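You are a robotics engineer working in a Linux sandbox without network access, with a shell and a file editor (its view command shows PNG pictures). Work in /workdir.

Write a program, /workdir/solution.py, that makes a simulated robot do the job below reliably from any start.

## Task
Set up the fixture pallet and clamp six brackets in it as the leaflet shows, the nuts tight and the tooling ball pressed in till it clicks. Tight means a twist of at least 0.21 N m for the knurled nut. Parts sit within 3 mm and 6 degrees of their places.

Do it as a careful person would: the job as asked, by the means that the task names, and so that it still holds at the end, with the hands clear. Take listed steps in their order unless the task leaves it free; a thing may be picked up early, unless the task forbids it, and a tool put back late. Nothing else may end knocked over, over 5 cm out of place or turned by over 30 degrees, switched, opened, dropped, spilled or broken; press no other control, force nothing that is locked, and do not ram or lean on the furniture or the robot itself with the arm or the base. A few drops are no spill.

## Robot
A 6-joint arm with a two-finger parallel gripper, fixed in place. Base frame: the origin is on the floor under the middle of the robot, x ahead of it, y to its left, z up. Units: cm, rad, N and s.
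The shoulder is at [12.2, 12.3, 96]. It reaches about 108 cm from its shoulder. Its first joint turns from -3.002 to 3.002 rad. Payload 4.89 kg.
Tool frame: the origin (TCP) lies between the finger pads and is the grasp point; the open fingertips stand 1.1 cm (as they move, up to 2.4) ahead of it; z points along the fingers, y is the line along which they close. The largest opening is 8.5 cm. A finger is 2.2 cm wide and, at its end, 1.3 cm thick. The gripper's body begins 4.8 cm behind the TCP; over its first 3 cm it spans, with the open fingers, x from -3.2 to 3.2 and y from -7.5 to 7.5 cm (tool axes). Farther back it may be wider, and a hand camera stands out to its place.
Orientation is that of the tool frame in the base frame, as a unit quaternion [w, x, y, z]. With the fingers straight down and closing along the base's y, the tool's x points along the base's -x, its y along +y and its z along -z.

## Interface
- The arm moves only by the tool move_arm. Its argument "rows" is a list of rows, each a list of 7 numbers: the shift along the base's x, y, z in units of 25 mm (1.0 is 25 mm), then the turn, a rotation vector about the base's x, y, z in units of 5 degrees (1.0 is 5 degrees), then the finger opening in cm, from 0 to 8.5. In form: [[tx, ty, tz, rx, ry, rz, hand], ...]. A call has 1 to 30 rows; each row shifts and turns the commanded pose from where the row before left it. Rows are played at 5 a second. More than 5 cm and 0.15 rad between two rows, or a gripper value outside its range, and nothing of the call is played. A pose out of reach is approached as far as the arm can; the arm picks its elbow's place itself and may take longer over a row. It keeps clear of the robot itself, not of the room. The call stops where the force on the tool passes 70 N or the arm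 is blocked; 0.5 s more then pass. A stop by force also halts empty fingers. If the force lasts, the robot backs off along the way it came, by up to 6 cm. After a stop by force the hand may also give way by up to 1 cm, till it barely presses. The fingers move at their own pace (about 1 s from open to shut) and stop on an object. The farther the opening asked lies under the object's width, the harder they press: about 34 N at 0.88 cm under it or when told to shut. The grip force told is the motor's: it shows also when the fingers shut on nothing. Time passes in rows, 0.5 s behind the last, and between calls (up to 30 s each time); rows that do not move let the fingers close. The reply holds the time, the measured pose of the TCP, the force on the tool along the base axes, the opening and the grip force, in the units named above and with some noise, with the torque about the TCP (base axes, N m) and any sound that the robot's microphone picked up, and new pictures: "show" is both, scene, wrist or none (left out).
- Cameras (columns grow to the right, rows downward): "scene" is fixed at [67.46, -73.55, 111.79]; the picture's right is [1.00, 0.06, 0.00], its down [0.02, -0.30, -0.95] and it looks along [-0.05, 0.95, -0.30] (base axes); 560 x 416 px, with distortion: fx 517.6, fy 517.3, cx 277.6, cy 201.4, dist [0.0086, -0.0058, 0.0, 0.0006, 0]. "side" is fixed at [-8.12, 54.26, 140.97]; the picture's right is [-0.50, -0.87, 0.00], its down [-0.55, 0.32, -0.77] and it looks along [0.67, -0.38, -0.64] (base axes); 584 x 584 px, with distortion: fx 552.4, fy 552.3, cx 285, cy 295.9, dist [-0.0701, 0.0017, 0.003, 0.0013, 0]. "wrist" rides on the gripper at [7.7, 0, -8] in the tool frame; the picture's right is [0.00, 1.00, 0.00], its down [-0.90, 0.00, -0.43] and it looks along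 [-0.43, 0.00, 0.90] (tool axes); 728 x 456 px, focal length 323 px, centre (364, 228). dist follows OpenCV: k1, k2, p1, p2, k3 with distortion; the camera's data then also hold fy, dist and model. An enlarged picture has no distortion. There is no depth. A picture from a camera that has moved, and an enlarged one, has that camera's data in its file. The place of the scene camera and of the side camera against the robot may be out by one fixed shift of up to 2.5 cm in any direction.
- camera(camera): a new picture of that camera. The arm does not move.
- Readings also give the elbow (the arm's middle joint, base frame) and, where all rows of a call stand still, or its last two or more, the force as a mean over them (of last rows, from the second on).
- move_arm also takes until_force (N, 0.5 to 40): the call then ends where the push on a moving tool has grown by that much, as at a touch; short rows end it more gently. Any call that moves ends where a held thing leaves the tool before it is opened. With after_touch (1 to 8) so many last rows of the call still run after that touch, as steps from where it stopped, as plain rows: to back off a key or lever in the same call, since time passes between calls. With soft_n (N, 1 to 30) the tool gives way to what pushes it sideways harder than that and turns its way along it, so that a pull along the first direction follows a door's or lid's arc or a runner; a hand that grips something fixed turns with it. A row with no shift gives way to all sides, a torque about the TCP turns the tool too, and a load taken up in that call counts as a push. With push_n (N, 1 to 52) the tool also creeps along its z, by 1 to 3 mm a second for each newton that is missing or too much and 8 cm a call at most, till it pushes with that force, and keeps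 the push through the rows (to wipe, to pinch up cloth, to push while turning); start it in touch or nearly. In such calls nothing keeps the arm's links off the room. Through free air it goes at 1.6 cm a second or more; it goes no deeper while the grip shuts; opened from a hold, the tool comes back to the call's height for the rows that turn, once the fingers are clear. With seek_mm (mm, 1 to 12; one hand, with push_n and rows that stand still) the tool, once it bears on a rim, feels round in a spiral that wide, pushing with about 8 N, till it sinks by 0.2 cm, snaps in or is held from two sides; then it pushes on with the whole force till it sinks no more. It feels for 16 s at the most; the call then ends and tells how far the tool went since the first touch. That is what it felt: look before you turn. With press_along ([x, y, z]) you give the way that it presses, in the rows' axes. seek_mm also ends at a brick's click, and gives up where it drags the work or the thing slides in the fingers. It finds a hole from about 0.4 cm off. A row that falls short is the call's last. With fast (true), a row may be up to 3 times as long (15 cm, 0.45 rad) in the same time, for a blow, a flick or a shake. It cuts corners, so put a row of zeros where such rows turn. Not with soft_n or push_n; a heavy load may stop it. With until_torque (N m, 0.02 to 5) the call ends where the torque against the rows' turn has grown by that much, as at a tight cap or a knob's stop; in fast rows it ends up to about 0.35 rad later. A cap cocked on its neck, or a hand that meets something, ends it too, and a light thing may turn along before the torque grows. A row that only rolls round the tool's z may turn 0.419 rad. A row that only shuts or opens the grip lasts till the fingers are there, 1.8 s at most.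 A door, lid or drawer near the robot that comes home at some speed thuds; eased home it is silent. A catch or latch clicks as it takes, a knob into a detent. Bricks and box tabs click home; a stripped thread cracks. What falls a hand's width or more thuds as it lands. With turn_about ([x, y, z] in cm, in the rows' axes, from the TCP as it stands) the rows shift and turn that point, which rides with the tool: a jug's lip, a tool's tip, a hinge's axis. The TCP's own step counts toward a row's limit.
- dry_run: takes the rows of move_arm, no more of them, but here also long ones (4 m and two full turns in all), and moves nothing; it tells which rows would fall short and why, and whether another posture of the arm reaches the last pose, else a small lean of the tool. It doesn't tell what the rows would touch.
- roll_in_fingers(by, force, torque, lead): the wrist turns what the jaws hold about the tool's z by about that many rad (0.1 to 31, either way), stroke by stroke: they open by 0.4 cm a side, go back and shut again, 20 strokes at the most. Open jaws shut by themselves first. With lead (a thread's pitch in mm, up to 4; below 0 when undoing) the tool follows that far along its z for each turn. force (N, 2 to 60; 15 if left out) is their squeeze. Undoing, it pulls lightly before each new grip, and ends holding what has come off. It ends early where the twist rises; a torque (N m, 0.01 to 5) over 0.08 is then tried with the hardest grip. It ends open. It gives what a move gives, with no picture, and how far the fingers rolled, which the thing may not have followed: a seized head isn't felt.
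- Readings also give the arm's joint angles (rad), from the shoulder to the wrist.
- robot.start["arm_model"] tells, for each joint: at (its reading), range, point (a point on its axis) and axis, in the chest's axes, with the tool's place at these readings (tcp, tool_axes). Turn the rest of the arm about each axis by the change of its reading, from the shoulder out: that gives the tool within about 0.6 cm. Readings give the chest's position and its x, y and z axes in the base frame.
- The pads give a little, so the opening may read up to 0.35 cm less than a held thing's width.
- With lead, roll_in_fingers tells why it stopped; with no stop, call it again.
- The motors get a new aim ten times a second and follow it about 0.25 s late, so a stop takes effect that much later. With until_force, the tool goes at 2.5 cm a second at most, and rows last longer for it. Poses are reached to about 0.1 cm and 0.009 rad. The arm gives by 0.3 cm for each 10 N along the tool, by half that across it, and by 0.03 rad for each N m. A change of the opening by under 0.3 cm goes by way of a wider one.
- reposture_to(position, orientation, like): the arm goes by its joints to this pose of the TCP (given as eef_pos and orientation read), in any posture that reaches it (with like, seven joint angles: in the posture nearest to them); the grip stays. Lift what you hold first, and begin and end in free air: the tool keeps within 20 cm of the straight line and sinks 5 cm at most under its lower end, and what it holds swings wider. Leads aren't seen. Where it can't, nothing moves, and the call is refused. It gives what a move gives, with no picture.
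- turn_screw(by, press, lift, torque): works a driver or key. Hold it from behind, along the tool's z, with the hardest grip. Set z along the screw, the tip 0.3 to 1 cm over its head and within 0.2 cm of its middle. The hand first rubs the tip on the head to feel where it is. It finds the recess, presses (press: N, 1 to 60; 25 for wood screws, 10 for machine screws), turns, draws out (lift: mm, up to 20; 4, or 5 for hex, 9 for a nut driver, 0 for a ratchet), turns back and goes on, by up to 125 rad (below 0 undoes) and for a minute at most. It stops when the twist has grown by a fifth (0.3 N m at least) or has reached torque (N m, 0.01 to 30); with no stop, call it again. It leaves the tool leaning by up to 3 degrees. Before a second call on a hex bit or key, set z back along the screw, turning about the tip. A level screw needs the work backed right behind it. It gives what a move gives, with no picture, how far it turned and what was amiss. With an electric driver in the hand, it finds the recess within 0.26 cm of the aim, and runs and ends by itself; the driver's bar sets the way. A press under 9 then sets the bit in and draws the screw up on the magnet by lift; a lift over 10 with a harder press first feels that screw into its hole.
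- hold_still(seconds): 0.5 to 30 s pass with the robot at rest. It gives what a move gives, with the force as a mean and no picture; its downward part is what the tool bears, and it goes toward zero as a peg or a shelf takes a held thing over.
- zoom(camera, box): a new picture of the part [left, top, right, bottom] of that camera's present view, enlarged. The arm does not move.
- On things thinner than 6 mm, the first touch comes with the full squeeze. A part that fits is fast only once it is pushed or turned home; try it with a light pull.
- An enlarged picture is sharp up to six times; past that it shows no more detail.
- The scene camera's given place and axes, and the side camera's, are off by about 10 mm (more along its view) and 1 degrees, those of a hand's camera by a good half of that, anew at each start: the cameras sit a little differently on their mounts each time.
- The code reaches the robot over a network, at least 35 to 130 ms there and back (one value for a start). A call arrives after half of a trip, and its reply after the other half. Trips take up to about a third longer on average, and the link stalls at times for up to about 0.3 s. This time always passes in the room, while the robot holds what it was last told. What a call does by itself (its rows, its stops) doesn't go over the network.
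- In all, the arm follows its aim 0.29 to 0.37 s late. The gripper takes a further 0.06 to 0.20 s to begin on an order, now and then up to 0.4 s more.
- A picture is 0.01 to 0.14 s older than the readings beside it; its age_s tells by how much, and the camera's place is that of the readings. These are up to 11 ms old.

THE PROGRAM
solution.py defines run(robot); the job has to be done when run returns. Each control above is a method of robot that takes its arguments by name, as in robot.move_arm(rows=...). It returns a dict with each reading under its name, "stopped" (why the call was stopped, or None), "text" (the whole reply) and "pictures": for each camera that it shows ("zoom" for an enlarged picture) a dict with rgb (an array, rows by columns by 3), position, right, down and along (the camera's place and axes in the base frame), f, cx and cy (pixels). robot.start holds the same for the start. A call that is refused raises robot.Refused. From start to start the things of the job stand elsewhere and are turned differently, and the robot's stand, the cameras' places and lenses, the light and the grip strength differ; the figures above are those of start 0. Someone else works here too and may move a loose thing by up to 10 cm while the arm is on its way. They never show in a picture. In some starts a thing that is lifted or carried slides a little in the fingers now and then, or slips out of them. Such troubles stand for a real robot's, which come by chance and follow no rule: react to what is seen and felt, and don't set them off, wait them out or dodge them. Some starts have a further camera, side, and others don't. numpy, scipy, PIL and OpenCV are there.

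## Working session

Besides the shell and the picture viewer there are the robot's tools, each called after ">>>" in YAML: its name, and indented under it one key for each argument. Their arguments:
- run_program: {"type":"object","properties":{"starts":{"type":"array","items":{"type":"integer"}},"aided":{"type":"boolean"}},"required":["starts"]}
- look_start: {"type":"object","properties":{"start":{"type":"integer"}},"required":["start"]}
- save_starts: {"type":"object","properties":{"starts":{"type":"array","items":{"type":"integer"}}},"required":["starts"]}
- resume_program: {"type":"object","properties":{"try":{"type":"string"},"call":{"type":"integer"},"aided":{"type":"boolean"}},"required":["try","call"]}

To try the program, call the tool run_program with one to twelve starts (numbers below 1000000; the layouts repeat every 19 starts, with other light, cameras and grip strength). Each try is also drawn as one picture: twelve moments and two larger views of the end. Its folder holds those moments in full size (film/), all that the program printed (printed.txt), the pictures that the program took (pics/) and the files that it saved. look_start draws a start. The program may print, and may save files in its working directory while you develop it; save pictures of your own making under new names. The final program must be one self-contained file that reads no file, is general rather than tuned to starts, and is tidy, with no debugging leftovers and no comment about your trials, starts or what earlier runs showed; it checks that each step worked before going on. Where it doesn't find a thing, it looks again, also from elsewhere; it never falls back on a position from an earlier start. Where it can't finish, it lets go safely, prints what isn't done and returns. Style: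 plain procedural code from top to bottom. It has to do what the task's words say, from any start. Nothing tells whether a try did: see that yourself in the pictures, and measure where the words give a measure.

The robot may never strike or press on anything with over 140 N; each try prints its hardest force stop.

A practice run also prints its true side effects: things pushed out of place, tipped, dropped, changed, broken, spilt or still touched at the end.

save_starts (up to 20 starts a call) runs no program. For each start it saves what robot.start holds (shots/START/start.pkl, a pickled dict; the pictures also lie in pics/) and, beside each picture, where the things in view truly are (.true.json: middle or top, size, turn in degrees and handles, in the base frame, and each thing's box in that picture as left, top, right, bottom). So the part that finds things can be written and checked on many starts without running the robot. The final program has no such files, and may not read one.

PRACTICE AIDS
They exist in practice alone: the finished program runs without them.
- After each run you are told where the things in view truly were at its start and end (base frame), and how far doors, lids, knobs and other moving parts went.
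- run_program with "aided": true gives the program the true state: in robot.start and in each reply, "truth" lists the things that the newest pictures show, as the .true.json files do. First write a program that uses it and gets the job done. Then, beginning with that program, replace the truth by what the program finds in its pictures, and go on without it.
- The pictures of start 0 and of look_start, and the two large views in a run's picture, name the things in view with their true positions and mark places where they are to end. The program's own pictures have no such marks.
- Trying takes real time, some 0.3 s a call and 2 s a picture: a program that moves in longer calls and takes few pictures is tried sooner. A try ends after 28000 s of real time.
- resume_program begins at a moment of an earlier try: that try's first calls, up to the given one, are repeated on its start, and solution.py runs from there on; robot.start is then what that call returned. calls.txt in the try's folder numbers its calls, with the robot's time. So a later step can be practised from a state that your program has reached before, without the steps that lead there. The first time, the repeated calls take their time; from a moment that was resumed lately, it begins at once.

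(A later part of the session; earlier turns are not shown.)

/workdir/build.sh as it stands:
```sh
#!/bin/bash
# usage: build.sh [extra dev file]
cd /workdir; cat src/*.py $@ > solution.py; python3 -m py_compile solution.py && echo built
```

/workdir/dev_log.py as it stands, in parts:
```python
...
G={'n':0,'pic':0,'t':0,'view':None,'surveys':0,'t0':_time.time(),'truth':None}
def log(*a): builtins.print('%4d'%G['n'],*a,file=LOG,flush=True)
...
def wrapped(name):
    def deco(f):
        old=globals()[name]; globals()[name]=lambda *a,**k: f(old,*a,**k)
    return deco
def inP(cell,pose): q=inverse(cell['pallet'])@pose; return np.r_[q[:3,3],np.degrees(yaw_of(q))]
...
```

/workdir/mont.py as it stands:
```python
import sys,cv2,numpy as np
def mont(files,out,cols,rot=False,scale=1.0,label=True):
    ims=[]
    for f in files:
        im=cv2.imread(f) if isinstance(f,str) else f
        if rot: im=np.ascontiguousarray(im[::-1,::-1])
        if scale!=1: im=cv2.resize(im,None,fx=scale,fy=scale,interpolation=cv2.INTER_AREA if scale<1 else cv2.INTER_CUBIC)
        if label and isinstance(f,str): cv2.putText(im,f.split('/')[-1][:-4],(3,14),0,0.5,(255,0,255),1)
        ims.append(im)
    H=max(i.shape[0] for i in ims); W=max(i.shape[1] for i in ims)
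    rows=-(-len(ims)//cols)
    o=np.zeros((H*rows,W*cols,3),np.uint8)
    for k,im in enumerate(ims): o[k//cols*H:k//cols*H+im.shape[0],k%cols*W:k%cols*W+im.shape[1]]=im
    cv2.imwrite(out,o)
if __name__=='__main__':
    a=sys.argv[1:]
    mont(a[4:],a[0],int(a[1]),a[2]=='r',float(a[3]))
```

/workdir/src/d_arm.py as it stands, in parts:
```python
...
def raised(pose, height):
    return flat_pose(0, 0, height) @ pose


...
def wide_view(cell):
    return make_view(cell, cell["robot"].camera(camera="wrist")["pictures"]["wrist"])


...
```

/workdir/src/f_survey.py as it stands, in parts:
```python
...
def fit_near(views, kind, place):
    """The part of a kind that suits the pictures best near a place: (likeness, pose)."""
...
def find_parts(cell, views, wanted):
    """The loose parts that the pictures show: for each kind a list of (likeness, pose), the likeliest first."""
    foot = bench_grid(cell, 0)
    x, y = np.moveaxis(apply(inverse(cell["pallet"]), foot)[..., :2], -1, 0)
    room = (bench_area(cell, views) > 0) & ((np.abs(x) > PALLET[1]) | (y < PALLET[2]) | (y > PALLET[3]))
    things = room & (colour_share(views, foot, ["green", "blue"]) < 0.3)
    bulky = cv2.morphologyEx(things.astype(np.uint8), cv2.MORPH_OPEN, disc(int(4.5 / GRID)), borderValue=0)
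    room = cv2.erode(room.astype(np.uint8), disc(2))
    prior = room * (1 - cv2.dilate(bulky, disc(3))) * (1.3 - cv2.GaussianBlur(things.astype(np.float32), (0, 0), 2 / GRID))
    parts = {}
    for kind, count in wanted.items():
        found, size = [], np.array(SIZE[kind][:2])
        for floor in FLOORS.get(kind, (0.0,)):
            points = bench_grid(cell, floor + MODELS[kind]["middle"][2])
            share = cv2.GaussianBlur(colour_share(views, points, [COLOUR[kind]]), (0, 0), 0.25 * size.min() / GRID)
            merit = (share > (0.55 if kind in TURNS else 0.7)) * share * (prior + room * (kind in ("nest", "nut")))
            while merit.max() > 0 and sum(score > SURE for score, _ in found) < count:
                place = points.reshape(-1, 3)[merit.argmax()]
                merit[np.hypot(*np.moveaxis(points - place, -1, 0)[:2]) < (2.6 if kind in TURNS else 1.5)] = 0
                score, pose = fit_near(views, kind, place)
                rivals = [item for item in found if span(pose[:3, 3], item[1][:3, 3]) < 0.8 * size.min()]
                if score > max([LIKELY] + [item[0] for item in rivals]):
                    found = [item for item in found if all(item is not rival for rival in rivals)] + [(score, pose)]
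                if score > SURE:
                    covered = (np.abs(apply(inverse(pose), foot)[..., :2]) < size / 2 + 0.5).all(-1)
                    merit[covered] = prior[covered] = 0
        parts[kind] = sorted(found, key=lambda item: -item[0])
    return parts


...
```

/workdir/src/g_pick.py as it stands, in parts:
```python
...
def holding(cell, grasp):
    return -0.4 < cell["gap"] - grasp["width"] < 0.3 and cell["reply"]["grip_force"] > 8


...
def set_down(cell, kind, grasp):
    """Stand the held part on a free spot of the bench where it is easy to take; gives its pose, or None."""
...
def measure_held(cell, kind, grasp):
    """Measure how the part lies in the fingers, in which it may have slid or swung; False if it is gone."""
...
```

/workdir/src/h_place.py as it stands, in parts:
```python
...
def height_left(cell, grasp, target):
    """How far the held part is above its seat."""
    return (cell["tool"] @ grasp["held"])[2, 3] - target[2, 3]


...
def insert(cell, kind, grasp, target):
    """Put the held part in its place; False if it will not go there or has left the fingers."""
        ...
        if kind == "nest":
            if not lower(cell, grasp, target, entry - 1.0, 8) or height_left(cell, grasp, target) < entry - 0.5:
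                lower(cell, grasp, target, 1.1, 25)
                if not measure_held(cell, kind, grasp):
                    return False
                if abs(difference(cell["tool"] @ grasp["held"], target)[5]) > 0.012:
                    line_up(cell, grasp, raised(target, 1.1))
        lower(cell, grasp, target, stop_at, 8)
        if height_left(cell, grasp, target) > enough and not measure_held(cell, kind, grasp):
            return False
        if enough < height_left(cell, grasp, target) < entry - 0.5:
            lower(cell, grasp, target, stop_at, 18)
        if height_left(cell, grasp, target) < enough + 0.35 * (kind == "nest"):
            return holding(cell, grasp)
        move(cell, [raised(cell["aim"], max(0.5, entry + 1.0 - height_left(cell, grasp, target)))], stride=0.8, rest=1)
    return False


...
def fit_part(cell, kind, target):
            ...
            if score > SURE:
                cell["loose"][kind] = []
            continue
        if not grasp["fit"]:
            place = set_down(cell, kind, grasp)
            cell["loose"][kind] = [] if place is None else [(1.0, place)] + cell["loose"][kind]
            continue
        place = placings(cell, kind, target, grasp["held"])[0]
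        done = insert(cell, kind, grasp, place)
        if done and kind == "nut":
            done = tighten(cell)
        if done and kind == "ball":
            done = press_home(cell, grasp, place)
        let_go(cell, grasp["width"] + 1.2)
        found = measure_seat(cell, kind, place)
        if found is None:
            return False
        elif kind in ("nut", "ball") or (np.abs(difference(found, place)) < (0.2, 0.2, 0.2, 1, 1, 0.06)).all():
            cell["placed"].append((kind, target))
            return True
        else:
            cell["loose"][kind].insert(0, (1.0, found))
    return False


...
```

```bash
cd /workdir
grep -n 'SLID\|GONE\|NOT THERE\|!!' runs/016_start*/log.txt | cut -c1-220; sed -n '/== bracket/,/== strap/p' runs/016_start4/log.txt | grep -v '^ *[0-9]*     [a-z]* 0\.' | cut -c1-170; grep 'bracket.*@' runs/016_start4/log.txt | cut -c1-260
```

```text
runs/016_start0/log.txt:58: 163    held 0.68 [-0.18 -0.04  1.31  0.92 -2.1  -2.18] SLID
runs/016_start4/log.txt:18:  50    look nest NOT THERE [-10.67  19.29  -2.36 166.58] 
runs/016_start5/log.txt:173: 461      !! move_arm stopped in row 14: the force on the tool changed by as much as was asked; the commanded pose now lies on the row's line, as far along as the tool got ['heard: snap'] [62.
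 121 == bracket [-12.    0.    0.8   0. ] sim 210 real 273
 123    look bracket [ -28.69   23.85   -2.2  -121.12] 0.91 moved [  -0.02    0.01    0.1  -179.97] [0.86, 0.37]
 131    held 0.81 [-0.1  -0.04  0.12  0.2  -0.58  0.17] 
 133    lower 8 False from [-0.06 -0.03] to [ 0.01  0.08 -0.1   0.07  0.01  0.28] [-1.1, -1.0, 4.2]
 136    seat [ 0.03  0.01 -0.04  0.    0.    0.36] 0.89
 136 == bracket [-7.2  0.   0.8  0. ] sim 239 real 305
 136    plan bracket [ -41.32    3.45   -2.12 -156.87] cost 0.36 fit True open 7.3 lean 0 posture [21.44  1.4 ]
 139    look bracket [ -41.4     3.44   -2.2  -156.79] 0.80 moved [-0.06  0.04 -0.08  0.08] [0.87, 0.22]
 139    plan bracket [ -41.4     3.44   -2.2  -156.79] cost 0.36 fit True open 7.3 lean 0 posture [21.43  1.4 ]
 147    held 0.86 [-0.07  0.04  0.07  0.2  -0.63  0.37] 
 153    lower 8 False from [-0.02 -0.02] to [-0.03  0.01 -0.07  0.24 -0.04 -0.27] [0.3, 0.4, 5.4]
 156    seat [-0.03 -0.   -0.03  0.    0.    0.1 ] 0.88
 156 == bracket [-2.4  0.   0.8  0. ] sim 276 real 349
 156    plan bracket [-42.42  -3.46  -2.13  94.11] cost 1.24 fit True open 7.3 lean 0 posture [27.27  0.2 ]
 158    look bracket [-42.5   -3.5   -2.2   94.13] 0.78 moved [-0.09  0.03 -0.07  0.02] [0.96, 0.3]
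 158    plan bracket [-42.5   -3.5   -2.2   94.13] cost 2.78 fit False open 2.3 lean 0 posture [27.37 -1.37]
 160    look bracket [-42.46  -3.5   -2.2  -85.78] 0.93 moved [   0.03   -0.04   -0.   -179.91] [0.91, 0.85]
 160    plan bracket [-42.46  -3.5   -2.2  -85.78] cost 2.66 fit False open 2.3 lean 0 posture [27.39 -1.37]
 167    held 0.91 [-0.08 -0.01  0.07 -0.26 -0.31  0.17] 
 171    set_down -> [ -28.4    24.8    -2.2  -102.62] gap 2.32
 173    look bracket [-28.54  25.01  -2.2   77.72] 0.83 moved [   0.05    0.25   -0.   -179.66] [0.88, 0.38]
 183    held 0.86 [-0.08  0.02  0.05  0.02 -0.41  0.09] 
 187    lower 8 True from [ 0.02 -0.01] to [-0.04 -0.05 -0.08  0.04 -0.1   0.23] [-0.7, -0.5, 1.2]
 190    seat [-0.09 -0.02 -0.07  0.    0.    0.22] 0.94
 190 == bracket [2.4 0.  0.8 0. ] sim 340 real 422
 192    look bracket [-33.48   1.29  -1.84  -4.49] 0.78 moved [   0.03    0.03    0.09 -179.83] [0.94, 0.31]
 200    held 0.83 [-0.02  0.    0.03  0.36 -0.5   0.33] 
 202    lower 8 False from [-0.04  0.06] to [-0.07 -0.01 -0.06  0.45  0.03 -0.05] [-0.5, 0.3, 3.6]
 205    seat [-0.06 -0.07 -0.08  0.    0.    0.26] 0.90
 205 == bracket [7.2 0.  0.8 0. ] sim 368 real 451
 205    plan bracket [-22.64  -8.2   -2.08  88.59] cost 2.58 fit False open 7.3 lean 10 posture [34.06 -0.03]
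 207    look bracket [-22.77  -8.3   -2.2   88.64] 0.81 moved [-0.16  0.02 -0.12  0.05] [0.84, 0.43]
 207    plan bracket [-22.77  -8.3   -2.2   88.64] cost 2.58 fit False open 7.3 lean 10 posture [34.15 -0.03]
 215    held 0.85 [-0.05 -0.05  0.08  0.13 -0.19  0.04] 
 219    set_down -> [-10.4   16.4   -2.2   75.95] gap 7.28
 221    look bracket [-10.45  16.4   -2.2   76.08] 0.83 moved [-0.04  0.04 -0.    0.13] [0.86, 0.29]
 230    held 0.88 [-0.13  0.    0.11  0.02 -0.82  0.1 ] 
 234    lower 8 True from [-0.05  0.06] to [ 0.    0.03 -0.1   0.04 -0.16 -0.05] [0.2, 0.8, 0.7]
 237    seat [-0.03  0.01 -0.07  0.    0.    0.16] 0.95
 237 == bracket [12.   0.   0.8  0. ] sim 422 real 506
 237    plan bracket [ -43.53   20.66   -2.15 -140.72] cost 3.44 fit True open 7.3 lean 0 posture [4.59 1.09]
 239    look bracket [-43.64  20.71  -2.2   39.5 ] 0.88 moved [  -0.04    0.11   -0.05 -179.78] [0.83, 0.31]
 239    plan bracket [-43.64  20.71  -2.2   39.5 ] cost 3.44 fit True open 7.3 lean 0 posture [4.51 1.09]
 249    held 0.84 [-0.06 -0.01  0.09  0.09 -0.46 -0.14] 
 252    lower 8 False from [ 0.03 -0.05] to [ 0.05 -0.02 -0.11 -0.03 -0.   -0.01] [-1.0, 0.0, 4.7]
 255    seat [ 0.03 -0.04 -0.1   0.    0.    0.12] 0.94
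 255 == strap [-9.6  0.   3.8  0. ] sim 454 real 541
  28     bracket 0.78@[-42.5, -3.5, -2.4, 94.0] 0.76@[-33.5, 1.3, -1.9, 175.6] 0.71@[-22.8, -8.3, -2.3, 88.6] 0.67@[-41.4, 3.4, -2.4, -156.6] 0.67@[-28.7, 23.9, -2.4, 59.0] 0.67@[-43.6, 20.6, -2.2, -140.4] 0.37@[-58.7, 14.9, -2.3, 89.4] 0.36@[-30.5, 52.1, -2.2
  66     bracket 0.79@[-28.7, 23.9, -2.3, 58.8] 0.78@[-41.3, 3.5, -2.1, -156.9] 0.77@[-42.4, -3.5, -2.1, 94.1] 0.76@[-33.5, 1.3, -1.9, 175.3] 0.65@[-22.6, -8.2, -2.1, 88.6] 0.59@[-43.5, 20.7, -2.2, -140.7] 0.39@[-70.2, 36.2, -2.2, 90.8]
```

```bash
cd /workdir; python3 mont.py /tmp/m.png 3 n 0.7 runs/016_start5/d03{04,14,20}*.jpg runs/016_start5/d0{388,395,404}*.jpg runs/016_start5/d04{47,57,64}*.jpg
```

```text
(no output)
```

View /tmp/m.png

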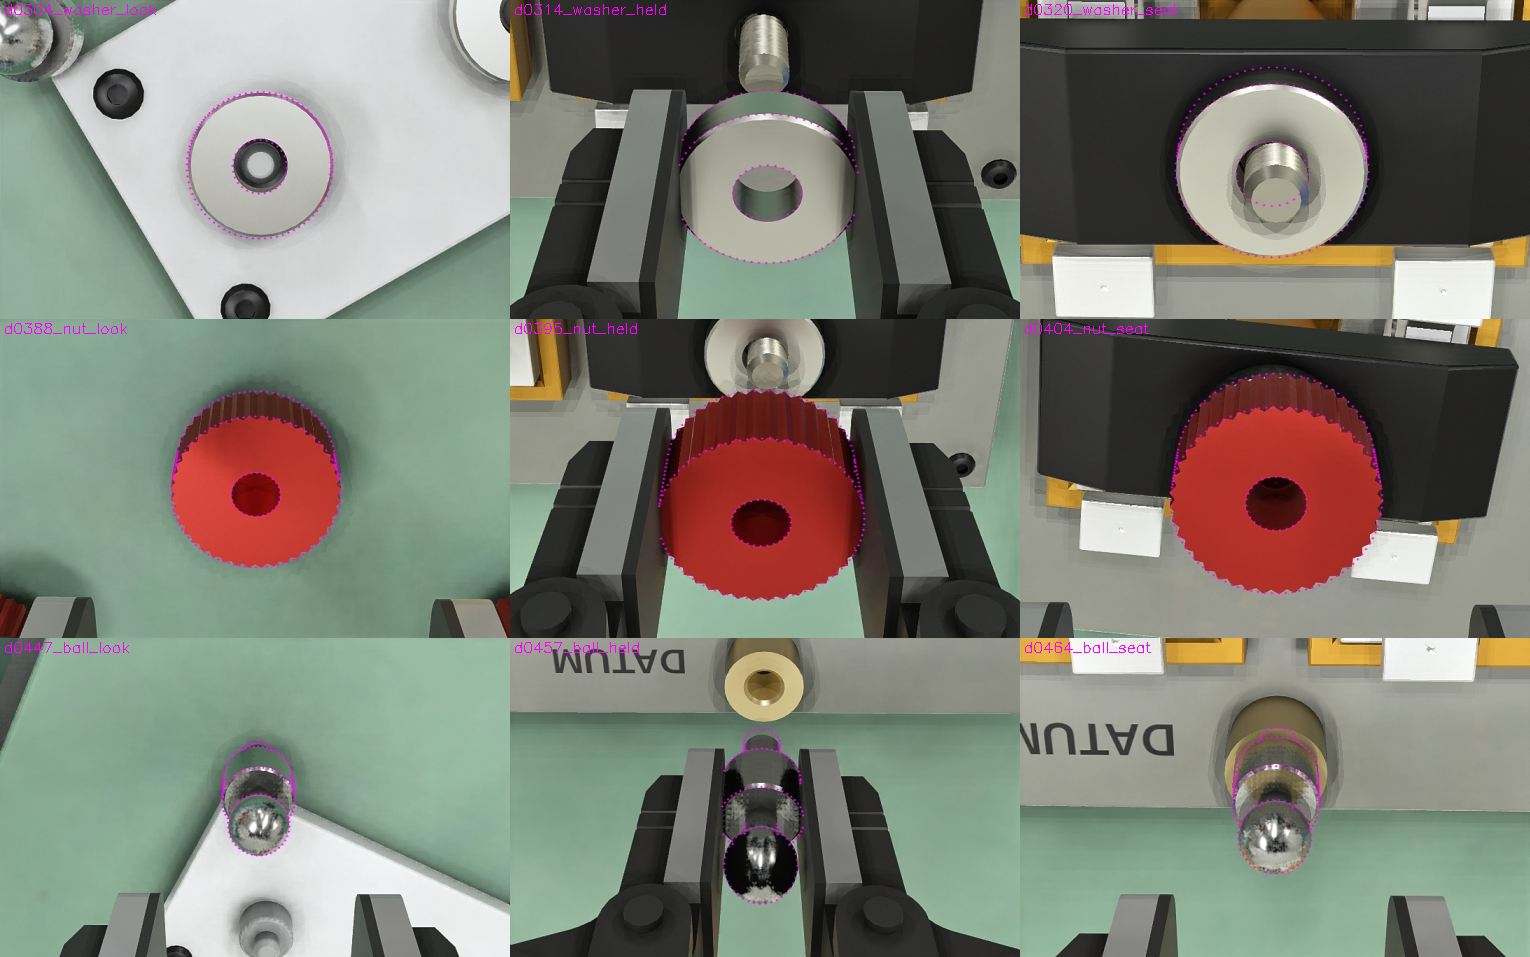

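View /workdir/runs/016_start5/film.png

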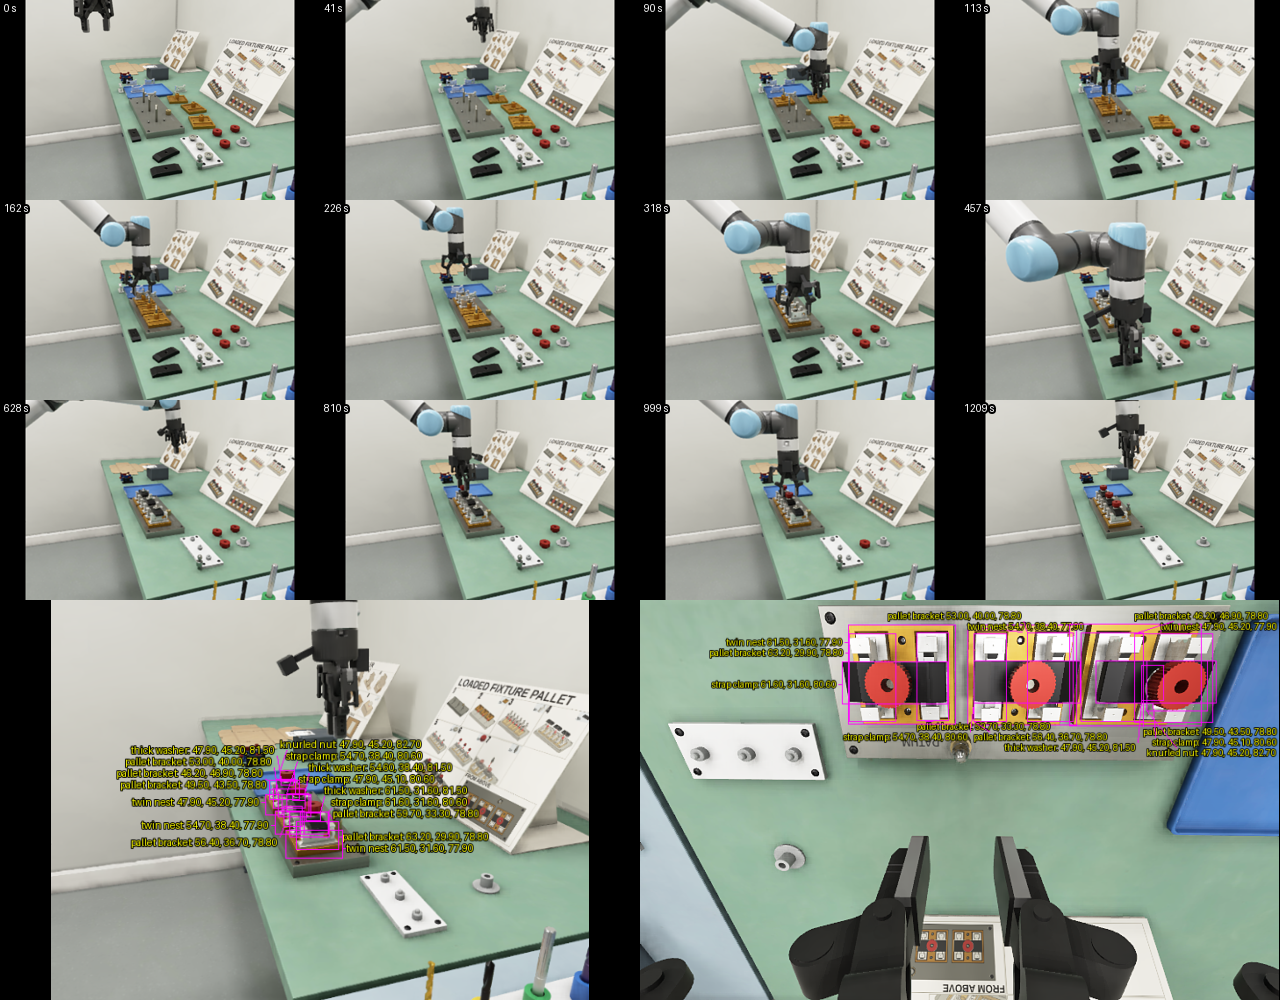

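```bash
cd /workdir; python3 - <<'EOF'
s=open('src/f_survey.py').read()
s=s.replace('''                score, pose = fit_near(views, kind, place)
''','''                score, pose = fit_near(views, kind, place)
                pose = raised(pose, max(0.0, cell["bench"] - pose[2, 3]))
''')
open('src/f_survey.py','w').write(s)
s=open('src/h_place.py').read()
s=s.replace('''        done = insert(cell, kind, grasp, place)
''','''        done = insert(cell, kind, grasp, place)
        if not done and holding(cell, grasp):
            place = set_down(cell, kind, grasp)
            cell["loose"][kind] = [] if place is None else [(1.0, place)] + cell["loose"][kind]
            continue
''')
s=s.replace('''        if found is None:
            return False
''','''        if found is None:
            cell["loose"][kind] = []
''')
s=s.replace('''        if height_left(cell, grasp, target) > enough and not measure_held(cell, kind, grasp):
            return False
''','''        if height_left(cell, grasp, target) > enough and not measure_held(cell, kind, grasp):
            return False
        if height_left(cell, grasp, target) > entry + 0.6:
            return False
''')
open('src/h_place.py','w').write(s)
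EOF
cat > dev_fast.py <<'EOF'
def tighten(cell): return True
@wrapped('fit_part')
def _(old,cell,kind,target):
    if not old(cell,kind,target):
        cell['placed'].append((kind,target)); G['fails']=G.get('fails',0)+1
    return G.get('fails',0)<2
@wrapped('measure_held')
def _(old,cell,kind,grasp):
    r=old(cell,kind,grasp)
    if not r: cv2.imwrite('d%04d_%s_gone.jpg'%(G['n'],kind),wide_view(cell)['rgb'][...,::-1])
    return r
@wrapped('move')
def _(old,cell,*a,**k):
    g=cell['gap']; f=cell['reply']['grip_force']; r=old(cell,*a,**k)
    if f>8 and g>.5 and cell['opening']==0 and abs(cell['gap']-g)>.3: log('     gap change',g,cell['gap'],'at',inP(cell,cell['tool']),r)
    return r
EOF
./build.sh dev_log.py dev_fast.py
```

```text
built
```

>>> run_program:
  starts: [20,21,22,25,26,27,28,29,30,32,33,34]

```text
start 20: the program ran to its end; ended at 790 s after 492 calls; force stops 0; side effects: none; picture: runs/017_start20/film.png
truly, at the start (base frame, cm): twin nest middle [63.1, 40.8, 75.7], turned 61.0 degrees; pallet bracket middle [31.8, 53.8, 75.8], turned -147.0 degrees; pallet bracket middle [44.3, 65.5, 75.8], turned -109.0 degrees; strap clamp middle [73.4, 6.1, 74.6], turned -4.0 degrees; thick washer middle [79.5, 10.3, 76.0], turned -45.0 degrees; twin nest middle [70.7, 29.7, 75.7], turned -31.0 degrees; pallet bracket middle [38.2, 40.9, 76.2], turned 127.0 degrees; pallet bracket middle [59.3, 52.8, 75.8], turned -83.0 degrees; strap clamp middle [75.9, 21.0, 74.6], turned 78.0 degrees; thick washer middle [83.1, 6.7, 76.0], turned -45.0 degrees; twin nest middle [85.9, 25.1, 75.7], turned 142.0 degrees; pallet bracket middle [24.4, 46.5, 75.8], turned -106.0 degrees; pallet bracket middle [46.0, 46.6, 76.2], turned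 -120.0 degrees; strap clamp middle [81.9, -6.9, 74.6], turned 166.0 degrees; thick washer middle [86.6, 3.2, 76.0], turned -45.0 degrees; knurled nut middle [94.9, 5.3, 74.9], turned 29.0 degrees
truly, at the end (base frame, cm): twin nest middle [65.0, 13.9, 77.9], turned -45.0 degrees; pallet bracket middle [63.3, 15.6, 78.8], turned -45.0 degrees; pallet bracket middle [56.5, 22.3, 78.8], turned -45.0 degrees; strap clamp middle [58.2, 20.8, 80.6], turned -45.0 degrees; thick washer middle [65.0, 13.9, 81.5], turned -61.0 degrees; twin nest middle [58.2, 20.7, 77.9], turned -45.0 degrees; pallet bracket middle [59.9, 19.0, 78.8], turned -45.0 degrees; pallet bracket middle [66.7, 12.3, 78.8], turned -45.0 degrees; strap clamp middle [65.0, 14.1, 80.6], turned 135.0 degrees; thick washer middle [58.1, 20.7, 81.5], turned 8.0 degrees; twin nest middle [51.4, 27.5, 77.9], turned 135.0 degrees; pallet bracket middle [53.1, 25.8, 78.8], turned -45.0 degrees; pallet bracket middle [49.8, 29.2, 78.8], turned -45.0 degrees; strap clamp middle [51.5, 27.5, 80.6], turned 135.0 degrees; thick washer middle [51.4, 27.4, 81.5], turned 10.0 degrees; knurled nut middle [65.0, 13.9, 83.4], turned 100.0 degrees

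start 21: the program ran to its end; ended at 597 s after 352 calls; force stops 0; side effects: none; picture: runs/017_start21/film.png
truly, at the start (base frame, cm): twin nest middle [64.7, 57.3, 75.7], turned -47.0 degrees; pallet bracket middle [38.3, 42.0, 75.8], turned -122.0 degrees; pallet bracket middle [46.0, 35.5, 75.8], turned -165.0 degrees; strap clamp middle [58.9, 21.0, 74.6], turned -53.0 degrees; thick washer middle [79.5, 24.4, 76.0], turned -45.0 degrees; twin nest middle [72.7, 47.7, 75.7], turned -44.0 degrees; pallet bracket middle [38.4, 57.6, 76.2], turned -54.0 degrees; pallet bracket middle [23.1, 59.7, 75.8], turned 153.0 degrees; strap clamp middle [86.7, 8.3, 74.6], turned 59.0 degrees; thick washer middle [83.1, 20.9, 76.0], turned -45.0 degrees; twin nest middle [99.2, 28.2, 75.7], turned -32.0 degrees; pallet bracket middle [59.7, 66.3, 75.8], turned -132.0 degrees; pallet bracket middle [36.8, 72.2, 75.8], turned -173.0 degrees; strap clamp middle [71.9, 16.1, 74.6], turned -159.0 degrees; thick washer middle [86.6, 17.3, 76.0], turned -45.0 degrees; knurled nut middle [83.2, 49.3, 74.9], turned 174.0 degrees
truly, at the end (base frame, cm): twin nest middle [58.2, 34.9, 77.9], turned -45.0 degrees; pallet bracket middle [53.0, 40.0, 78.8], turned -45.0 degrees; pallet bracket middle [56.6, 36.6, 78.8], turned -45.0 degrees; strap clamp middle [58.9, 21.0, 74.6], turned -53.0 degrees; thick washer middle [79.5, 24.4, 76.0], turned -45.0 degrees; twin nest middle [51.4, 41.7, 77.9], turned -45.0 degrees; pallet bracket middle [59.9, 33.2, 78.8], turned -45.0 degrees; pallet bracket middle [49.7, 43.4, 78.8], turned -45.0 degrees; strap clamp middle [86.7, 8.3, 74.6], turned 59.0 degrees; thick washer middle [83.1, 20.9, 76.0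], turned -45.0 degrees; twin nest middle [50.2, 72.9, 76.6], turned 28.0 degrees; pallet bracket middle [73.4, 41.1, 75.8], turned -41.0 degrees; pallet bracket middle [63.5, 29.7, 78.0], turned -45.0 degrees; strap clamp middle [71.9, 16.1, 74.6], turned -159.0 degrees; thick washer middle [86.6, 17.3, 76.0], turned -45.0 degrees; knurled nut middle [83.2, 49.3, 74.9], turned 174.0 degrees
Not done: {'nest': 0, 'nut': 3, 'strap': 3, 'bracket': 1, 'washer': 3, 'ball': 1}

start 22: the program ran to its end; ended at 248 s after 109 calls; force stops 0; side effects: none; picture: runs/017_start22/film.png
truly, at the start (base frame, cm): twin nest middle [62.2, 47.7, 75.7], turned 138.0 degrees; pallet bracket middle [39.7, 55.7, 76.2], turned 127.0 degrees; pallet bracket middle [34.5, 64.2, 75.8], turned -98.0 degrees; strap clamp middle [70.6, 10.0, 74.6], turned 41.0 degrees; thick washer middle [79.5, 17.3, 76.0], turned -45.0 degrees; twin nest middle [73.2, 42.4, 75.7], turned -60.0 degrees; pallet bracket middle [63.3, 56.7, 75.8], turned 45.0 degrees; pallet bracket middle [55.1, 63.5, 75.8], turned -170.0 degrees; strap clamp middle [75.7, 5.6, 74.6], turned 37.0 degrees; thick washer middle [83.1, 13.8, 76.0], turned -45.0 degrees; twin nest middle [107.0, 32.0, 75.7], turned -94.0 degrees; pallet bracket middle [36.7, 46.5, 76.2], turned 31.0 degrees; pallet bracket middle [41.6, 31.6, 75.8], turned 34.0 degrees; strap clamp middle [79.5, 31.4, 74.6], turned 5.0 degrees; thick washer middle [86.6, 10.3, 76.0], turned -45.0 degrees; knurled nut middle [83.9, 23.3, 74.9], turned -26.0 degrees
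truly, at the end (base frame, cm): twin nest middle [60.5, 45.2, 75.7], turned 139.0 degrees; pallet bracket middle [39.7, 55.7, 76.2], turned 127.0 degrees; pallet bracket middle [34.5, 64.2, 75.8], turned -98.0 degrees; strap clamp middle [70.6, 10.0, 74.6], turned 41.0 degrees; thick washer middle [79.5, 17.3, 76.0], turned -45.0 degrees; twin nest middle [73.2, 42.4, 75.7], turned -60.0 degrees; pallet bracket middle [63.3, 56.7, 75.8], turned 45.0 degrees; pallet bracket middle [55.1, 63.5, 75.8], turned -170.0 degrees; strap clamp middle [75.7, 5.6, 74.6], turned 37.0 degrees; thick washer middle [83.1, 13.8, 76.0], turned -45.0 degrees; twin nest middle [107.0, 32.0, 75.7], turned -94.0 degrees; pallet bracket middle [36.7, 46.5, 76.2], turned 31.0 degrees; pallet bracket middle [41.6, 31.6, 75.8], turned 34.0 degrees; strap clamp middle [79.5, 31.4, 74.6], turned 5.0 degrees; thick washer middle [86.6, 10.3, 76.0], turned -45.0 degrees; knurled nut middle [83.9, 23.3, 74.9], turned -26.0 degrees
Not done: {'nest': 1, 'nut': 3, 'strap': 3, 'bracket': 6, 'washer': 3, 'ball': 1}

start 25: the program ran to its end; ended at 757 s after 428 calls; force stops 0; side effects: none; picture: runs/017_start25/film.png
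truly, at the start (base frame, cm): twin nest middle [51.4, 53.2, 75.7], turned -115.0 degrees; pallet bracket middle [23.6, 50.7, 75.8], turned 23.0 degrees; pallet bracket middle [35.1, 64.6, 76.2], turned 124.0 degrees; strap clamp middle [64.8, 16.1, 74.6], turned -171.0 degrees; thick washer middle [72.5, 24.4, 76.0], turned -45.0 degrees; twin nest middle [66.2, 47.4, 75.7], turned 52.0 degrees; pallet bracket middle [27.6, 57.4, 76.2], turned -88.0 degrees; pallet bracket middle [52.9, 66.1, 75.8], turned 91.0 degrees; strap clamp middle [80.0, 26.7, 74.6], turned -88.0 degrees; thick washer middle [76.0, 20.9, 76.0], turned -45.0 degrees; twin nest middle [76.8, 39.2, 75.7], turned 135.0 degrees; pallet bracket middle [35.4, 52.3, 76.2], turned -42.0 degrees; pallet bracket middle [41.4, 59.3, 76.2], turned -133.0 degrees; strap clamp middle [74.2, 9.7, 74.6], turned -136.0 degrees; thick washer middle [79.5, 17.3, 76.0], turned -45.0 degrees; knurled nut middle [87.3, 23.1, 74.9], turned 31.0 degrees
truly, at the end (base frame, cm): twin nest middle [57.9, 28.1, 77.9], turned 135.0 degrees; pallet bracket middle [56.2, 29.8, 78.8], turned -45.0 degrees; pallet bracket middle [52.8, 33.1, 78.8], turned -45.0 degrees; strap clamp middle [51.2, 34.9, 80.6], turned 135.0 degrees; thick washer middle [51.1, 34.9, 81.5], turned -80.0 degrees; twin nest middle [44.3, 41.6, 77.9], turned 135.0 degrees; pallet bracket middle [49.5, 36.5, 78.8], turned -45.0 degrees; pallet bracket middle [46.0, 40.0, 78.8], turned -45.0 degrees; strap clamp middle [57.9, 28.2, 80.6], turned 135.0 degrees; thick washer middle [44.3, 41.6, 81.5], turned 10.0 degrees; twin nest middle [51.1, 34.9, 77.9], turned 135.0 degrees; pallet bracket middle [59.6, 26.4, 78.8], turned -45.0 degrees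; pallet bracket middle [42.6, 43.3, 78.8], turned -45.0 degrees; strap clamp middle [44.3, 41.6, 80.6], turned 135.0 degrees; thick washer middle [57.9, 28.0, 81.5], turned 9.0 degrees; knurled nut middle [57.9, 28.1, 83.4], turned 60.0 degrees

start 26: the program ran to its end; ended at 881 s after 514 calls; force stops 0; side effects: none; picture: runs/017_start26/film.png
truly, at the start (base frame, cm): twin nest middle [53.0, 46.2, 75.7], turned -37.0 degrees; pallet bracket middle [28.0, 65.0, 75.8], turned 97.0 degrees; pallet bracket middle [32.8, 46.7, 76.2], turned 61.0 degrees; strap clamp middle [65.0, 11.9, 74.6], turned 33.0 degrees; thick washer middle [72.5, 17.3, 76.0], turned -45.0 degrees; twin nest middle [65.4, 39.4, 75.7], turned 154.0 degrees; pallet bracket middle [18.1, 53.4, 75.8], turned 121.0 degrees; pallet bracket middle [38.8, 69.1, 75.8], turned -142.0 degrees; strap clamp middle [69.5, 7.4, 74.6], turned 45.0 degrees; thick washer middle [76.0, 13.8, 76.0], turned -45.0 degrees; twin nest middle [78.2, 30.1, 75.7], turned 7.0 degrees; pallet bracket middle [46.0, 62.8, 75.8], turned -57.0 degrees; pallet bracket middle [52.0, 58.8, 75.8], turned -150.0 degrees; strap clamp middle [72.4, -0.3, 74.6], turned 151.0 degrees; thick washer middle [79.6, 10.2, 76.0], turned -43.0 degrees; knurled nut middle [92.7, 24.5, 74.9], turned 23.0 degrees
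truly, at the end (base frame, cm): twin nest middle [44.3, 34.6, 77.9], turned -45.0 degrees; pallet bracket middle [42.6, 36.3, 78.8], turned -45.0 degrees; pallet bracket middle [52.8, 26.1, 78.8], turned -45.0 degrees; strap clamp middle [58.0, 21.0, 80.3], turned 127.0 degrees; thick washer middle [51.1, 27.7, 81.5], turned -62.0 degrees; twin nest middle [51.1, 27.8, 77.9], turned 135.0 degrees; pallet bracket middle [49.4, 29.5, 78.8], turned -45.0 degrees; pallet bracket middle [56.2, 22.7, 78.8], turned -45.0 degrees; strap clamp middle [44.3, 34.6, 80.6], turned 135.0 degrees; thick washer middle [44.3, 34.6, 81.5], turned 14.0 degrees; twin nest middle [57.9, 21.0, 77.9], turned -45.0 degrees; pallet bracket middle [46.1, 32.9, 78.8], turned -45.0 degrees; pallet bracket middle [57.1, 50.2, 75.8], turned -156.0 degrees; strap clamp middle [51.1, 27.7, 80.6], turned 135.0 degrees; thick washer middle [57.9, 21.0, 81.2], turned -4.0 degrees; knurled nut middle [92.7, 24.5, 74.9], turned 23.0 degrees
Not done: {'nest': 0, 'nut': 3, 'strap': 0, 'bracket': 0, 'washer': 0, 'ball': 1}

start 27: the program ran to its end; ended at 630 s after 366 calls; force stops 0; side effects: none; picture: runs/017_start27/film.png
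truly, at the start (base frame, cm): twin nest middle [50.4, 55.6, 75.7], turned -133.0 degrees; pallet bracket middle [21.6, 62.2, 75.8], turned -107.0 degrees; pallet bracket middle [41.3, 63.7, 75.8], turned -27.0 degrees; strap clamp middle [77.3, 15.0, 74.6], turned 139.0 degrees; thick washer middle [68.9, 13.8, 76.0], turned -45.0 degrees; twin nest middle [64.1, 33.9, 75.7], turned 42.0 degrees; pallet bracket middle [39.2, 19.4, 75.8], turned -132.0 degrees; pallet bracket middle [26.3, 34.7, 75.8], turned 15.0 degrees; strap clamp middle [81.5, 1.9, 74.6], turned 99.0 degrees; thick washer middle [72.5, 10.3, 76.0], turned -45.0 degrees; twin nest middle [66.6, 21.8, 75.7], turned 130.0 degrees; pallet bracket middle [36.6, 55.7, 76.2], turned 29.0 degrees; pallet bracket middle [24.2, 46.1, 76.2], turned 136.0 degrees; strap clamp middle [68.2, -3.8, 74.6], turned -132.0 degrees; thick washer middle [76.0, 6.7, 76.0], turned -45.0 degrees; knurled nut middle [63.0, 2.0, 74.9], turned 175.0 degrees
truly, at the end (base frame, cm): twin nest middle [46.3, 48.2, 76.7], turned -122.0 degrees; pallet bracket middle [39.2, 32.7, 78.8], turned -45.0 degrees; pallet bracket middle [63.6, 29.6, 75.8], turned -40.0 degrees; strap clamp middle [77.3, 15.0, 74.6], turned 139.0 degrees; thick washer middle [68.9, 13.8, 76.0], turned -45.0 degrees; twin nest middle [47.6, 24.2, 77.9], turned -45.0 degrees; pallet bracket middle [49.3, 22.5, 78.8], turned -45.0 degrees; pallet bracket middle [42.5, 29.4, 78.8], turned -45.0 degrees; strap clamp middle [81.5, 1.9, 74.6], turned 99.0 degrees; thick washer middle [72.5, 10.3, 76.0], turned -45.0 degrees; twin nest middle [40.8, 31.0, 77.9], turned 135.0 degrees; pallet bracket middle [45.9, 25.9, 78.8], turned -45.0 degrees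; pallet bracket middle [52.8, 19.2, 78.0], turned -44.0 degrees; strap clamp middle [68.2, -3.8, 74.6], turned -132.0 degrees; thick washer middle [76.0, 6.7, 76.0], turned -45.0 degrees; knurled nut middle [63.0, 2.0, 74.9], turned 175.0 degrees
Not done: {'nest': 0, 'nut': 3, 'strap': 3, 'bracket': 1, 'washer': 3, 'ball': 1}

start 28: the program ran to its end; ended at 672 s after 388 calls; force stops 0; side effects: none; picture: runs/017_start28/film.png
truly, at the start (base frame, cm): twin nest middle [59.0, 61.6, 75.7], turned 117.0 degrees; pallet bracket middle [37.5, 51.4, 76.2], turned 149.0 degrees; pallet bracket middle [28.4, 57.5, 75.8], turned 35.0 degrees; strap clamp middle [71.3, 10.0, 74.6], turned 45.0 degrees; thick washer middle [79.5, 17.3, 76.0], turned -45.0 degrees; twin nest middle [65.5, 43.8, 75.7], turned -146.0 degrees; pallet bracket middle [53.0, 70.7, 75.8], turned 150.0 degrees; pallet bracket middle [69.7, 53.2, 75.8], turned 51.0 degrees; strap clamp middle [75.9, 6.6, 74.6], turned 43.0 degrees; thick washer middle [83.0, 13.8, 76.0], turned -46.0 degrees; twin nest middle [75.3, 32.1, 75.7], turned -111.0 degrees; pallet bracket middle [45.3, 28.9, 75.8], turned -114.0 degrees; pallet bracket middle [46.9, 52.5, 76.2], turned -132.0 degrees; strap clamp middle [89.8, 32.2, 74.6], turned -102.0 degrees; thick washer middle [86.6, 10.3, 76.0], turned -45.0 degrees; knurled nut middle [97.0, 29.4, 74.9], turned -156.0 degrees
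truly, at the end (base frame, cm): twin nest middle [58.2, 27.8, 77.9], turned 135.0 degrees; pallet bracket middle [56.5, 29.5, 78.8], turned -45.0 degrees; pallet bracket middle [66.6, 19.4, 78.8], turned -45.0 degrees; strap clamp middle [58.1, 27.8, 80.6], turned -45.0 degrees; thick washer middle [65.0, 21.0, 81.5], turned 13.0 degrees; twin nest middle [51.4, 34.6, 77.9], turned -45.0 degrees; pallet bracket middle [59.9, 26.1, 78.8], turned -45.0 degrees; pallet bracket middle [63.3, 22.7, 78.8], turned -45.0 degrees; strap clamp middle [51.3, 34.6, 80.6], turned -45.0 degrees; thick washer middle [51.3, 34.5, 81.5], turned 14.0 degrees; twin nest middle [65.0, 21.0, 77.9], turned -45.0 degrees; pallet bracket middle [53.2, 32.9, 78.8], turned -45.0 degrees; pallet bracket middle [49.7, 36.3, 78.8], turned -45.0 degrees; strap clamp middle [64.9, 21.0, 80.6], turned 135.0 degrees; thick washer middle [58.2, 27.8, 81.5], turned 6.0 degrees; knurled nut middle [51.4, 34.6, 83.4], turned -116.0 degrees

start 29: the program ran to its end; ended at 956 s after 553 calls; force stops 0; side effects: none; picture: runs/017_start29/film.png
truly, at the start (base frame, cm): twin nest middle [61.8, 40.7, 75.7], turned -41.0 degrees; pallet bracket middle [39.1, 47.3, 76.2], turned 69.0 degrees; pallet bracket middle [24.5, 47.0, 75.8], turned 148.0 degrees; strap clamp middle [47.8, 19.2, 74.6], turned 111.0 degrees; thick washer middle [79.5, 10.3, 76.0], turned -45.0 degrees; twin nest middle [67.9, 31.3, 75.7], turned 30.0 degrees; pallet bracket middle [27.9, 39.8, 75.8], turned -142.0 degrees; pallet bracket middle [57.7, 54.7, 75.8], turned 119.0 degrees; strap clamp middle [71.1, -4.3, 74.6], turned -46.0 degrees; thick washer middle [83.1, 6.7, 76.0], turned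 -45.0 degrees; twin nest middle [77.1, 24.1, 75.7], turned 20.0 degrees; pallet bracket middle [37.3, 29.0, 75.8], turned 33.0 degrees; pallet bracket middle [46.9, 48.0, 76.2], turned 41.0 degrees; strap clamp middle [88.0, -5.4, 74.6], turned -66.0 degrees; thick washer middle [86.6, 3.2, 76.0], turned -45.0 degrees; knurled nut middle [77.0, -0.7, 74.9], turned 24.0 degrees
truly, at the end (base frame, cm): twin nest middle [51.4, 27.5, 77.9], turned -45.0 degrees; pallet bracket middle [56.4, 22.4, 78.8], turned -45.0 degrees; pallet bracket middle [63.3, 15.6, 78.8], turned -45.0 degrees; strap clamp middle [51.4, 27.6, 80.6], turned -45.0 degrees; thick washer middle [51.4, 27.5, 81.5], turned 20.0 degrees; twin nest middle [65.0, 13.9, 77.9], turned -45.0 degrees; pallet bracket middle [59.9, 19.0, 78.8], turned -45.0 degrees; pallet bracket middle [53.1, 25.8, 78.8], turned -45.0 degrees; strap clamp middle [58.2, 20.7, 80.6], turned -45.0 degrees; thick washer middle [58.2, 20.7, 81.5], turned 7.0 degrees; twin nest middle [58.2, 20.7, 77.9], turned -45.0 degrees; pallet bracket middle [66.7, 12.2, 78.8], turned -45.0 degrees; pallet bracket middle [49.8, 29.2, 78.8], turned -45.0 degrees; strap clamp middle [65.0, 14.0, 80.6], turned -45.0 degrees; thick washer middle [65.0, 13.9, 81.5], turned 11.0 degrees; knurled nut middle [51.4, 27.5, 83.4], turned 86.0 degrees

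start 30: the program ran to its end; ended at 833 s after 490 calls; force stops 0; side effects: none; picture: runs/017_start30/film.png
truly, at the start (base frame, cm): twin nest middle [58.8, 44.9, 75.7], turned -27.0 degrees; pallet bracket middle [21.3, 39.0, 75.8], turned 13.0 degrees; pallet bracket middle [34.9, 52.8, 76.2], turned -43.0 degrees; strap clamp middle [68.3, 25.9, 74.6], turned 45.0 degrees; thick washer middle [72.5, 10.3, 76.0], turned -45.0 degrees; twin nest middle [64.3, 34.3, 75.7], turned -45.0 degrees; pallet bracket middle [47.9, 60.2, 75.8], turned -163.0 degrees; pallet bracket middle [36.2, 66.0, 75.8], turned 72.0 degrees; strap clamp middle [70.6, -1.0, 74.6], turned 35.0 degrees; thick washer middle [76.0, 6.7, 76.0], turned -45.0 degrees; twin nest middle [81.0, 26.2, 75.7], turned -167.0 degrees; pallet bracket middle [26.7, 58.6, 75.8], turned 44.0 degrees; pallet bracket middle [37.3, 48.9, 76.2], turned -50.0 degrees; strap clamp middle [56.5, 3.1, 74.6], turned -39.0 degrees; thick washer middle [79.5, 3.2, 76.0], turned -45.0 degrees; knurled nut middle [94.3, 16.6, 74.9], turned -46.0 degrees
truly, at the end (base frame, cm): twin nest middle [57.9, 13.9, 77.9], turned -45.0 degrees; pallet bracket middle [56.2, 15.6, 78.8], turned -45.0 degrees; pallet bracket middle [49.5, 22.4, 78.8], turned -45.0 degrees; strap clamp middle [44.4, 27.6, 80.6], turned -45.0 degrees; thick washer middle [44.3, 27.5, 81.5], turned -85.0 degrees; twin nest middle [51.1, 20.7, 77.9], turned -45.0 degrees; pallet bracket middle [52.9, 19.0, 78.8], turned -45.0 degrees; pallet bracket middle [36.2, 66.0, 75.8], turned 72.0 degrees; strap clamp middle [57.9, 13.9, 80.3], turned -45.0 degrees; thick washer middle [51.1, 20.7, 81.5], turned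 8.0 degrees; twin nest middle [44.3, 27.5, 77.9], turned 135.0 degrees; pallet bracket middle [46.0, 25.9, 78.8], turned -45.0 degrees; pallet bracket middle [42.6, 29.2, 78.8], turned -45.0 degrees; strap clamp middle [51.2, 20.7, 80.6], turned -45.0 degrees; thick washer middle [57.9, 13.9, 81.2], turned -25.0 degrees; knurled nut middle [94.3, 16.6, 74.9], turned -46.0 degrees
Not done: {'nest': 0, 'nut': 3, 'strap': 0, 'bracket': 0, 'washer': 0, 'ball': 1}

start 32: the program ran to its end; ended at 676 s after 395 calls; force stops 0; side effects: none; picture: runs/017_start32/film.png
truly, at the start (base frame, cm): twin nest middle [70.1, 42.4, 75.7], turned 124.0 degrees; pallet bracket middle [36.5, 31.2, 75.8], turned 24.0 degrees; pallet bracket middle [48.1, 45.8, 76.2], turned 116.0 degrees; strap clamp middle [96.3, 7.3, 74.6], turned 97.0 degrees; thick washer middle [83.1, 6.7, 76.0], turned -45.0 degrees; twin nest middle [62.7, 34.0, 75.7], turned -138.0 degrees; pallet bracket middle [44.0, 36.3, 76.2], turned -123.0 degrees; pallet bracket middle [38.3, 55.4, 75.8], turned 158.0 degrees; strap clamp middle [80.7, -5.0, 74.6], turned 31.0 degrees; thick washer middle [86.6, 3.2, 76.0], turned -45.0 degrees; twin nest middle [84.0, 24.2, 75.7], turned -108.0 degrees; pallet bracket middle [70.4, 24.1, 75.8], turned -168.0 degrees; pallet bracket middle [53.4, 56.1, 75.8], turned 21.0 degrees; strap clamp middle [85.1, -9.6, 74.6], turned 43.0 degrees; thick washer middle [90.2, -0.2, 76.0], turned -36.0 degrees; knurled nut middle [75.9, 34.8, 74.9], turned 31.0 degrees
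truly, at the end (base frame, cm): twin nest middle [61.7, 17.1, 77.9], turned 135.0 degrees; pallet bracket middle [56.6, 22.3, 78.8], turned -45.0 degrees; pallet bracket middle [70.3, 8.7, 78.8], turned -45.0 degrees; strap clamp middle [61.7, 17.2, 80.6], turned 135.0 degrees; thick washer middle [61.7, 17.1, 81.5], turned 8.0 degrees; twin nest middle [68.6, 10.4, 77.9], turned 135.0 degrees; pallet bracket middle [66.9, 12.1, 78.8], turned -45.0 degrees; pallet bracket middle [60.0, 18.8, 78.8], turned -45.0 degrees; strap clamp middle [68.6, 10.4, 80.6], turned -45.0 degrees; thick washer middle [54.9, 24.0, 81.5], turned 7.0 degrees; twin nest middle [54.9, 24.0, 77.9], turned -45.0 degrees; pallet bracket middle [63.5, 15.5, 78.8], turned -45.0 degrees; pallet bracket middle [53.2, 25.7, 78.8], turned -45.0 degrees; strap clamp middle [54.9, 24.0, 80.6], turned -45.0 degrees; thick washer middle [68.4, 10.4, 81.5], turned 24.0 degrees; knurled nut middle [68.5, 10.4, 83.4], turned 79.0 degrees

start 33: the program ran to its end; ended at 718 s after 438 calls; force stops 0; side effects: none; picture: runs/017_start33/film.png
truly, at the start (base frame, cm): twin nest middle [50.4, 35.3, 75.7], turned -37.0 degrees; pallet bracket middle [30.8, 24.3, 75.8], turned 176.0 degrees; pallet bracket middle [23.3, 55.1, 75.8], turned -54.0 degrees; strap clamp middle [61.2, 1.8, 74.6], turned -58.0 degrees; thick washer middle [68.9, 6.7, 76.0], turned -45.0 degrees; twin nest middle [64.9, 30.3, 75.7], turned 29.0 degrees; pallet bracket middle [14.3, 43.9, 75.8], turned -3.0 degrees; pallet bracket middle [55.3, 45.1, 75.8], turned 98.0 degrees; strap clamp middle [67.2, -6.8, 74.6], turned 28.0 degrees; thick washer middle [72.5, 3.3, 76.0], turned -44.0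 degrees; twin nest middle [74.3, 18.1, 75.7], turned 153.0 degrees; pallet bracket middle [23.2, 31.5, 75.8], turned -132.0 degrees; pallet bracket middle [44.9, 51.0, 75.8], turned -126.0 degrees; strap clamp middle [81.4, 4.4, 74.6], turned 146.0 degrees; thick washer middle [77.5, -1.7, 75.1], turned -50.0 degrees; knurled nut middle [53.2, 1.1, 74.9], turned -39.0 degrees
truly, at the end (base frame, cm): twin nest middle [40.8, 23.9, 77.9], turned -45.0 degrees; pallet bracket middle [39.1, 25.6, 78.8], turned -45.0 degrees; pallet bracket middle [42.5, 22.2, 78.8], turned -45.0 degrees; strap clamp middle [54.4, 10.5, 80.6], turned -45.0 degrees; thick washer middle [54.4, 10.4, 81.5], turned 10.0 degrees; twin nest middle [54.4, 10.4, 77.9], turned -45.0 degrees; pallet bracket middle [45.9, 18.9, 78.8], turned -45.0 degrees; pallet bracket middle [56.0, 8.7, 78.8], turned -45.0 degrees; strap clamp middle [40.9, 24.0, 80.6], turned -45.0 degrees; thick washer middle [47.6, 17.2, 81.5], turned 11.0 degrees; twin nest middle [47.6, 17.2, 77.9], turned 135.0 degrees; pallet bracket middle [49.3, 15.5, 78.8], turned -45.0 degrees; pallet bracket middle [52.7, 12.1, 78.8], turned -45.0 degrees; strap clamp middle [47.5, 17.2, 80.6], turned 135.0 degrees; thick washer middle [40.8, 24.0, 81.5], turned 9.0 degrees; knurled nut middle [54.4, 10.4, 83.4], turned -36.0 degrees

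start 34: the program ran to its end; ended at 758 s after 447 calls; force stops 0; side effects: none; picture: runs/017_start34/film.png
truly, at the start (base frame, cm): twin nest middle [64.9, 51.8, 75.7], turned 62.0 degrees; pallet bracket middle [40.6, 55.5, 76.2], turned 17.0 degrees; pallet bracket middle [35.3, 63.3, 75.8], turned -19.0 degrees; strap clamp middle [83.0, 4.5, 74.6], turned 10.0 degrees; thick washer middle [83.1, 20.9, 76.0], turned -45.0 degrees; twin nest middle [77.1, 48.0, 75.7], turned -43.0 degrees; pallet bracket middle [52.0, 78.9, 75.8], turned -79.0 degrees; pallet bracket middle [58.8, 66.5, 75.8], turned -87.0 degrees; strap clamp middle [73.5, 12.2, 74.6], turned 115.0 degrees; thick washer middle [86.6, 17.3, 76.0], turned -45.0 degrees; twin nest middle [85.9, 33.8, 75.7], turned -49.0 degrees; pallet bracket middle [47.6, 62.3, 76.2], turned 4.0 degrees; pallet bracket middle [38.3, 41.7, 75.8], turned -126.0 degrees; strap clamp middle [91.1, 22.9, 74.6], turned 148.0 degrees; thick washer middle [90.2, 13.8, 76.0], turned -45.0 degrees; knurled nut middle [107.6, 30.1, 74.9], turned -40.0 degrees
truly, at the end (base frame, cm): twin nest middle [54.9, 38.2, 77.9], turned 135.0 degrees; pallet bracket middle [53.3, 39.9, 78.8], turned -45.0 degrees; pallet bracket middle [70.2, 22.8, 78.8], turned -45.0 degrees; strap clamp middle [54.9, 38.1, 80.6], turned -45.0 degrees; thick washer middle [61.7, 31.3, 81.5], turned -60.0 degrees; twin nest middle [61.8, 31.4, 77.9], turned -45.0 degrees; pallet bracket middle [60.1, 33.0, 78.8], turned -45.0 degrees; pallet bracket middle [56.6, 36.5, 78.8], turned -45.0 degrees; strap clamp middle [61.8, 31.4, 80.6], turned 136.0 degrees; thick washer middle [68.4, 24.5, 81.5], turned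 -26.0 degrees; twin nest middle [68.5, 24.5, 77.9], turned -45.0 degrees; pallet bracket middle [66.8, 26.2, 78.8], turned -45.0 degrees; pallet bracket middle [63.5, 29.7, 78.8], turned -44.0 degrees; strap clamp middle [68.5, 24.6, 80.6], turned 135.0 degrees; thick washer middle [54.9, 38.2, 81.5], turned -10.0 degrees; knurled nut middle [54.9, 38.1, 83.4], turned 62.0 degrees
```

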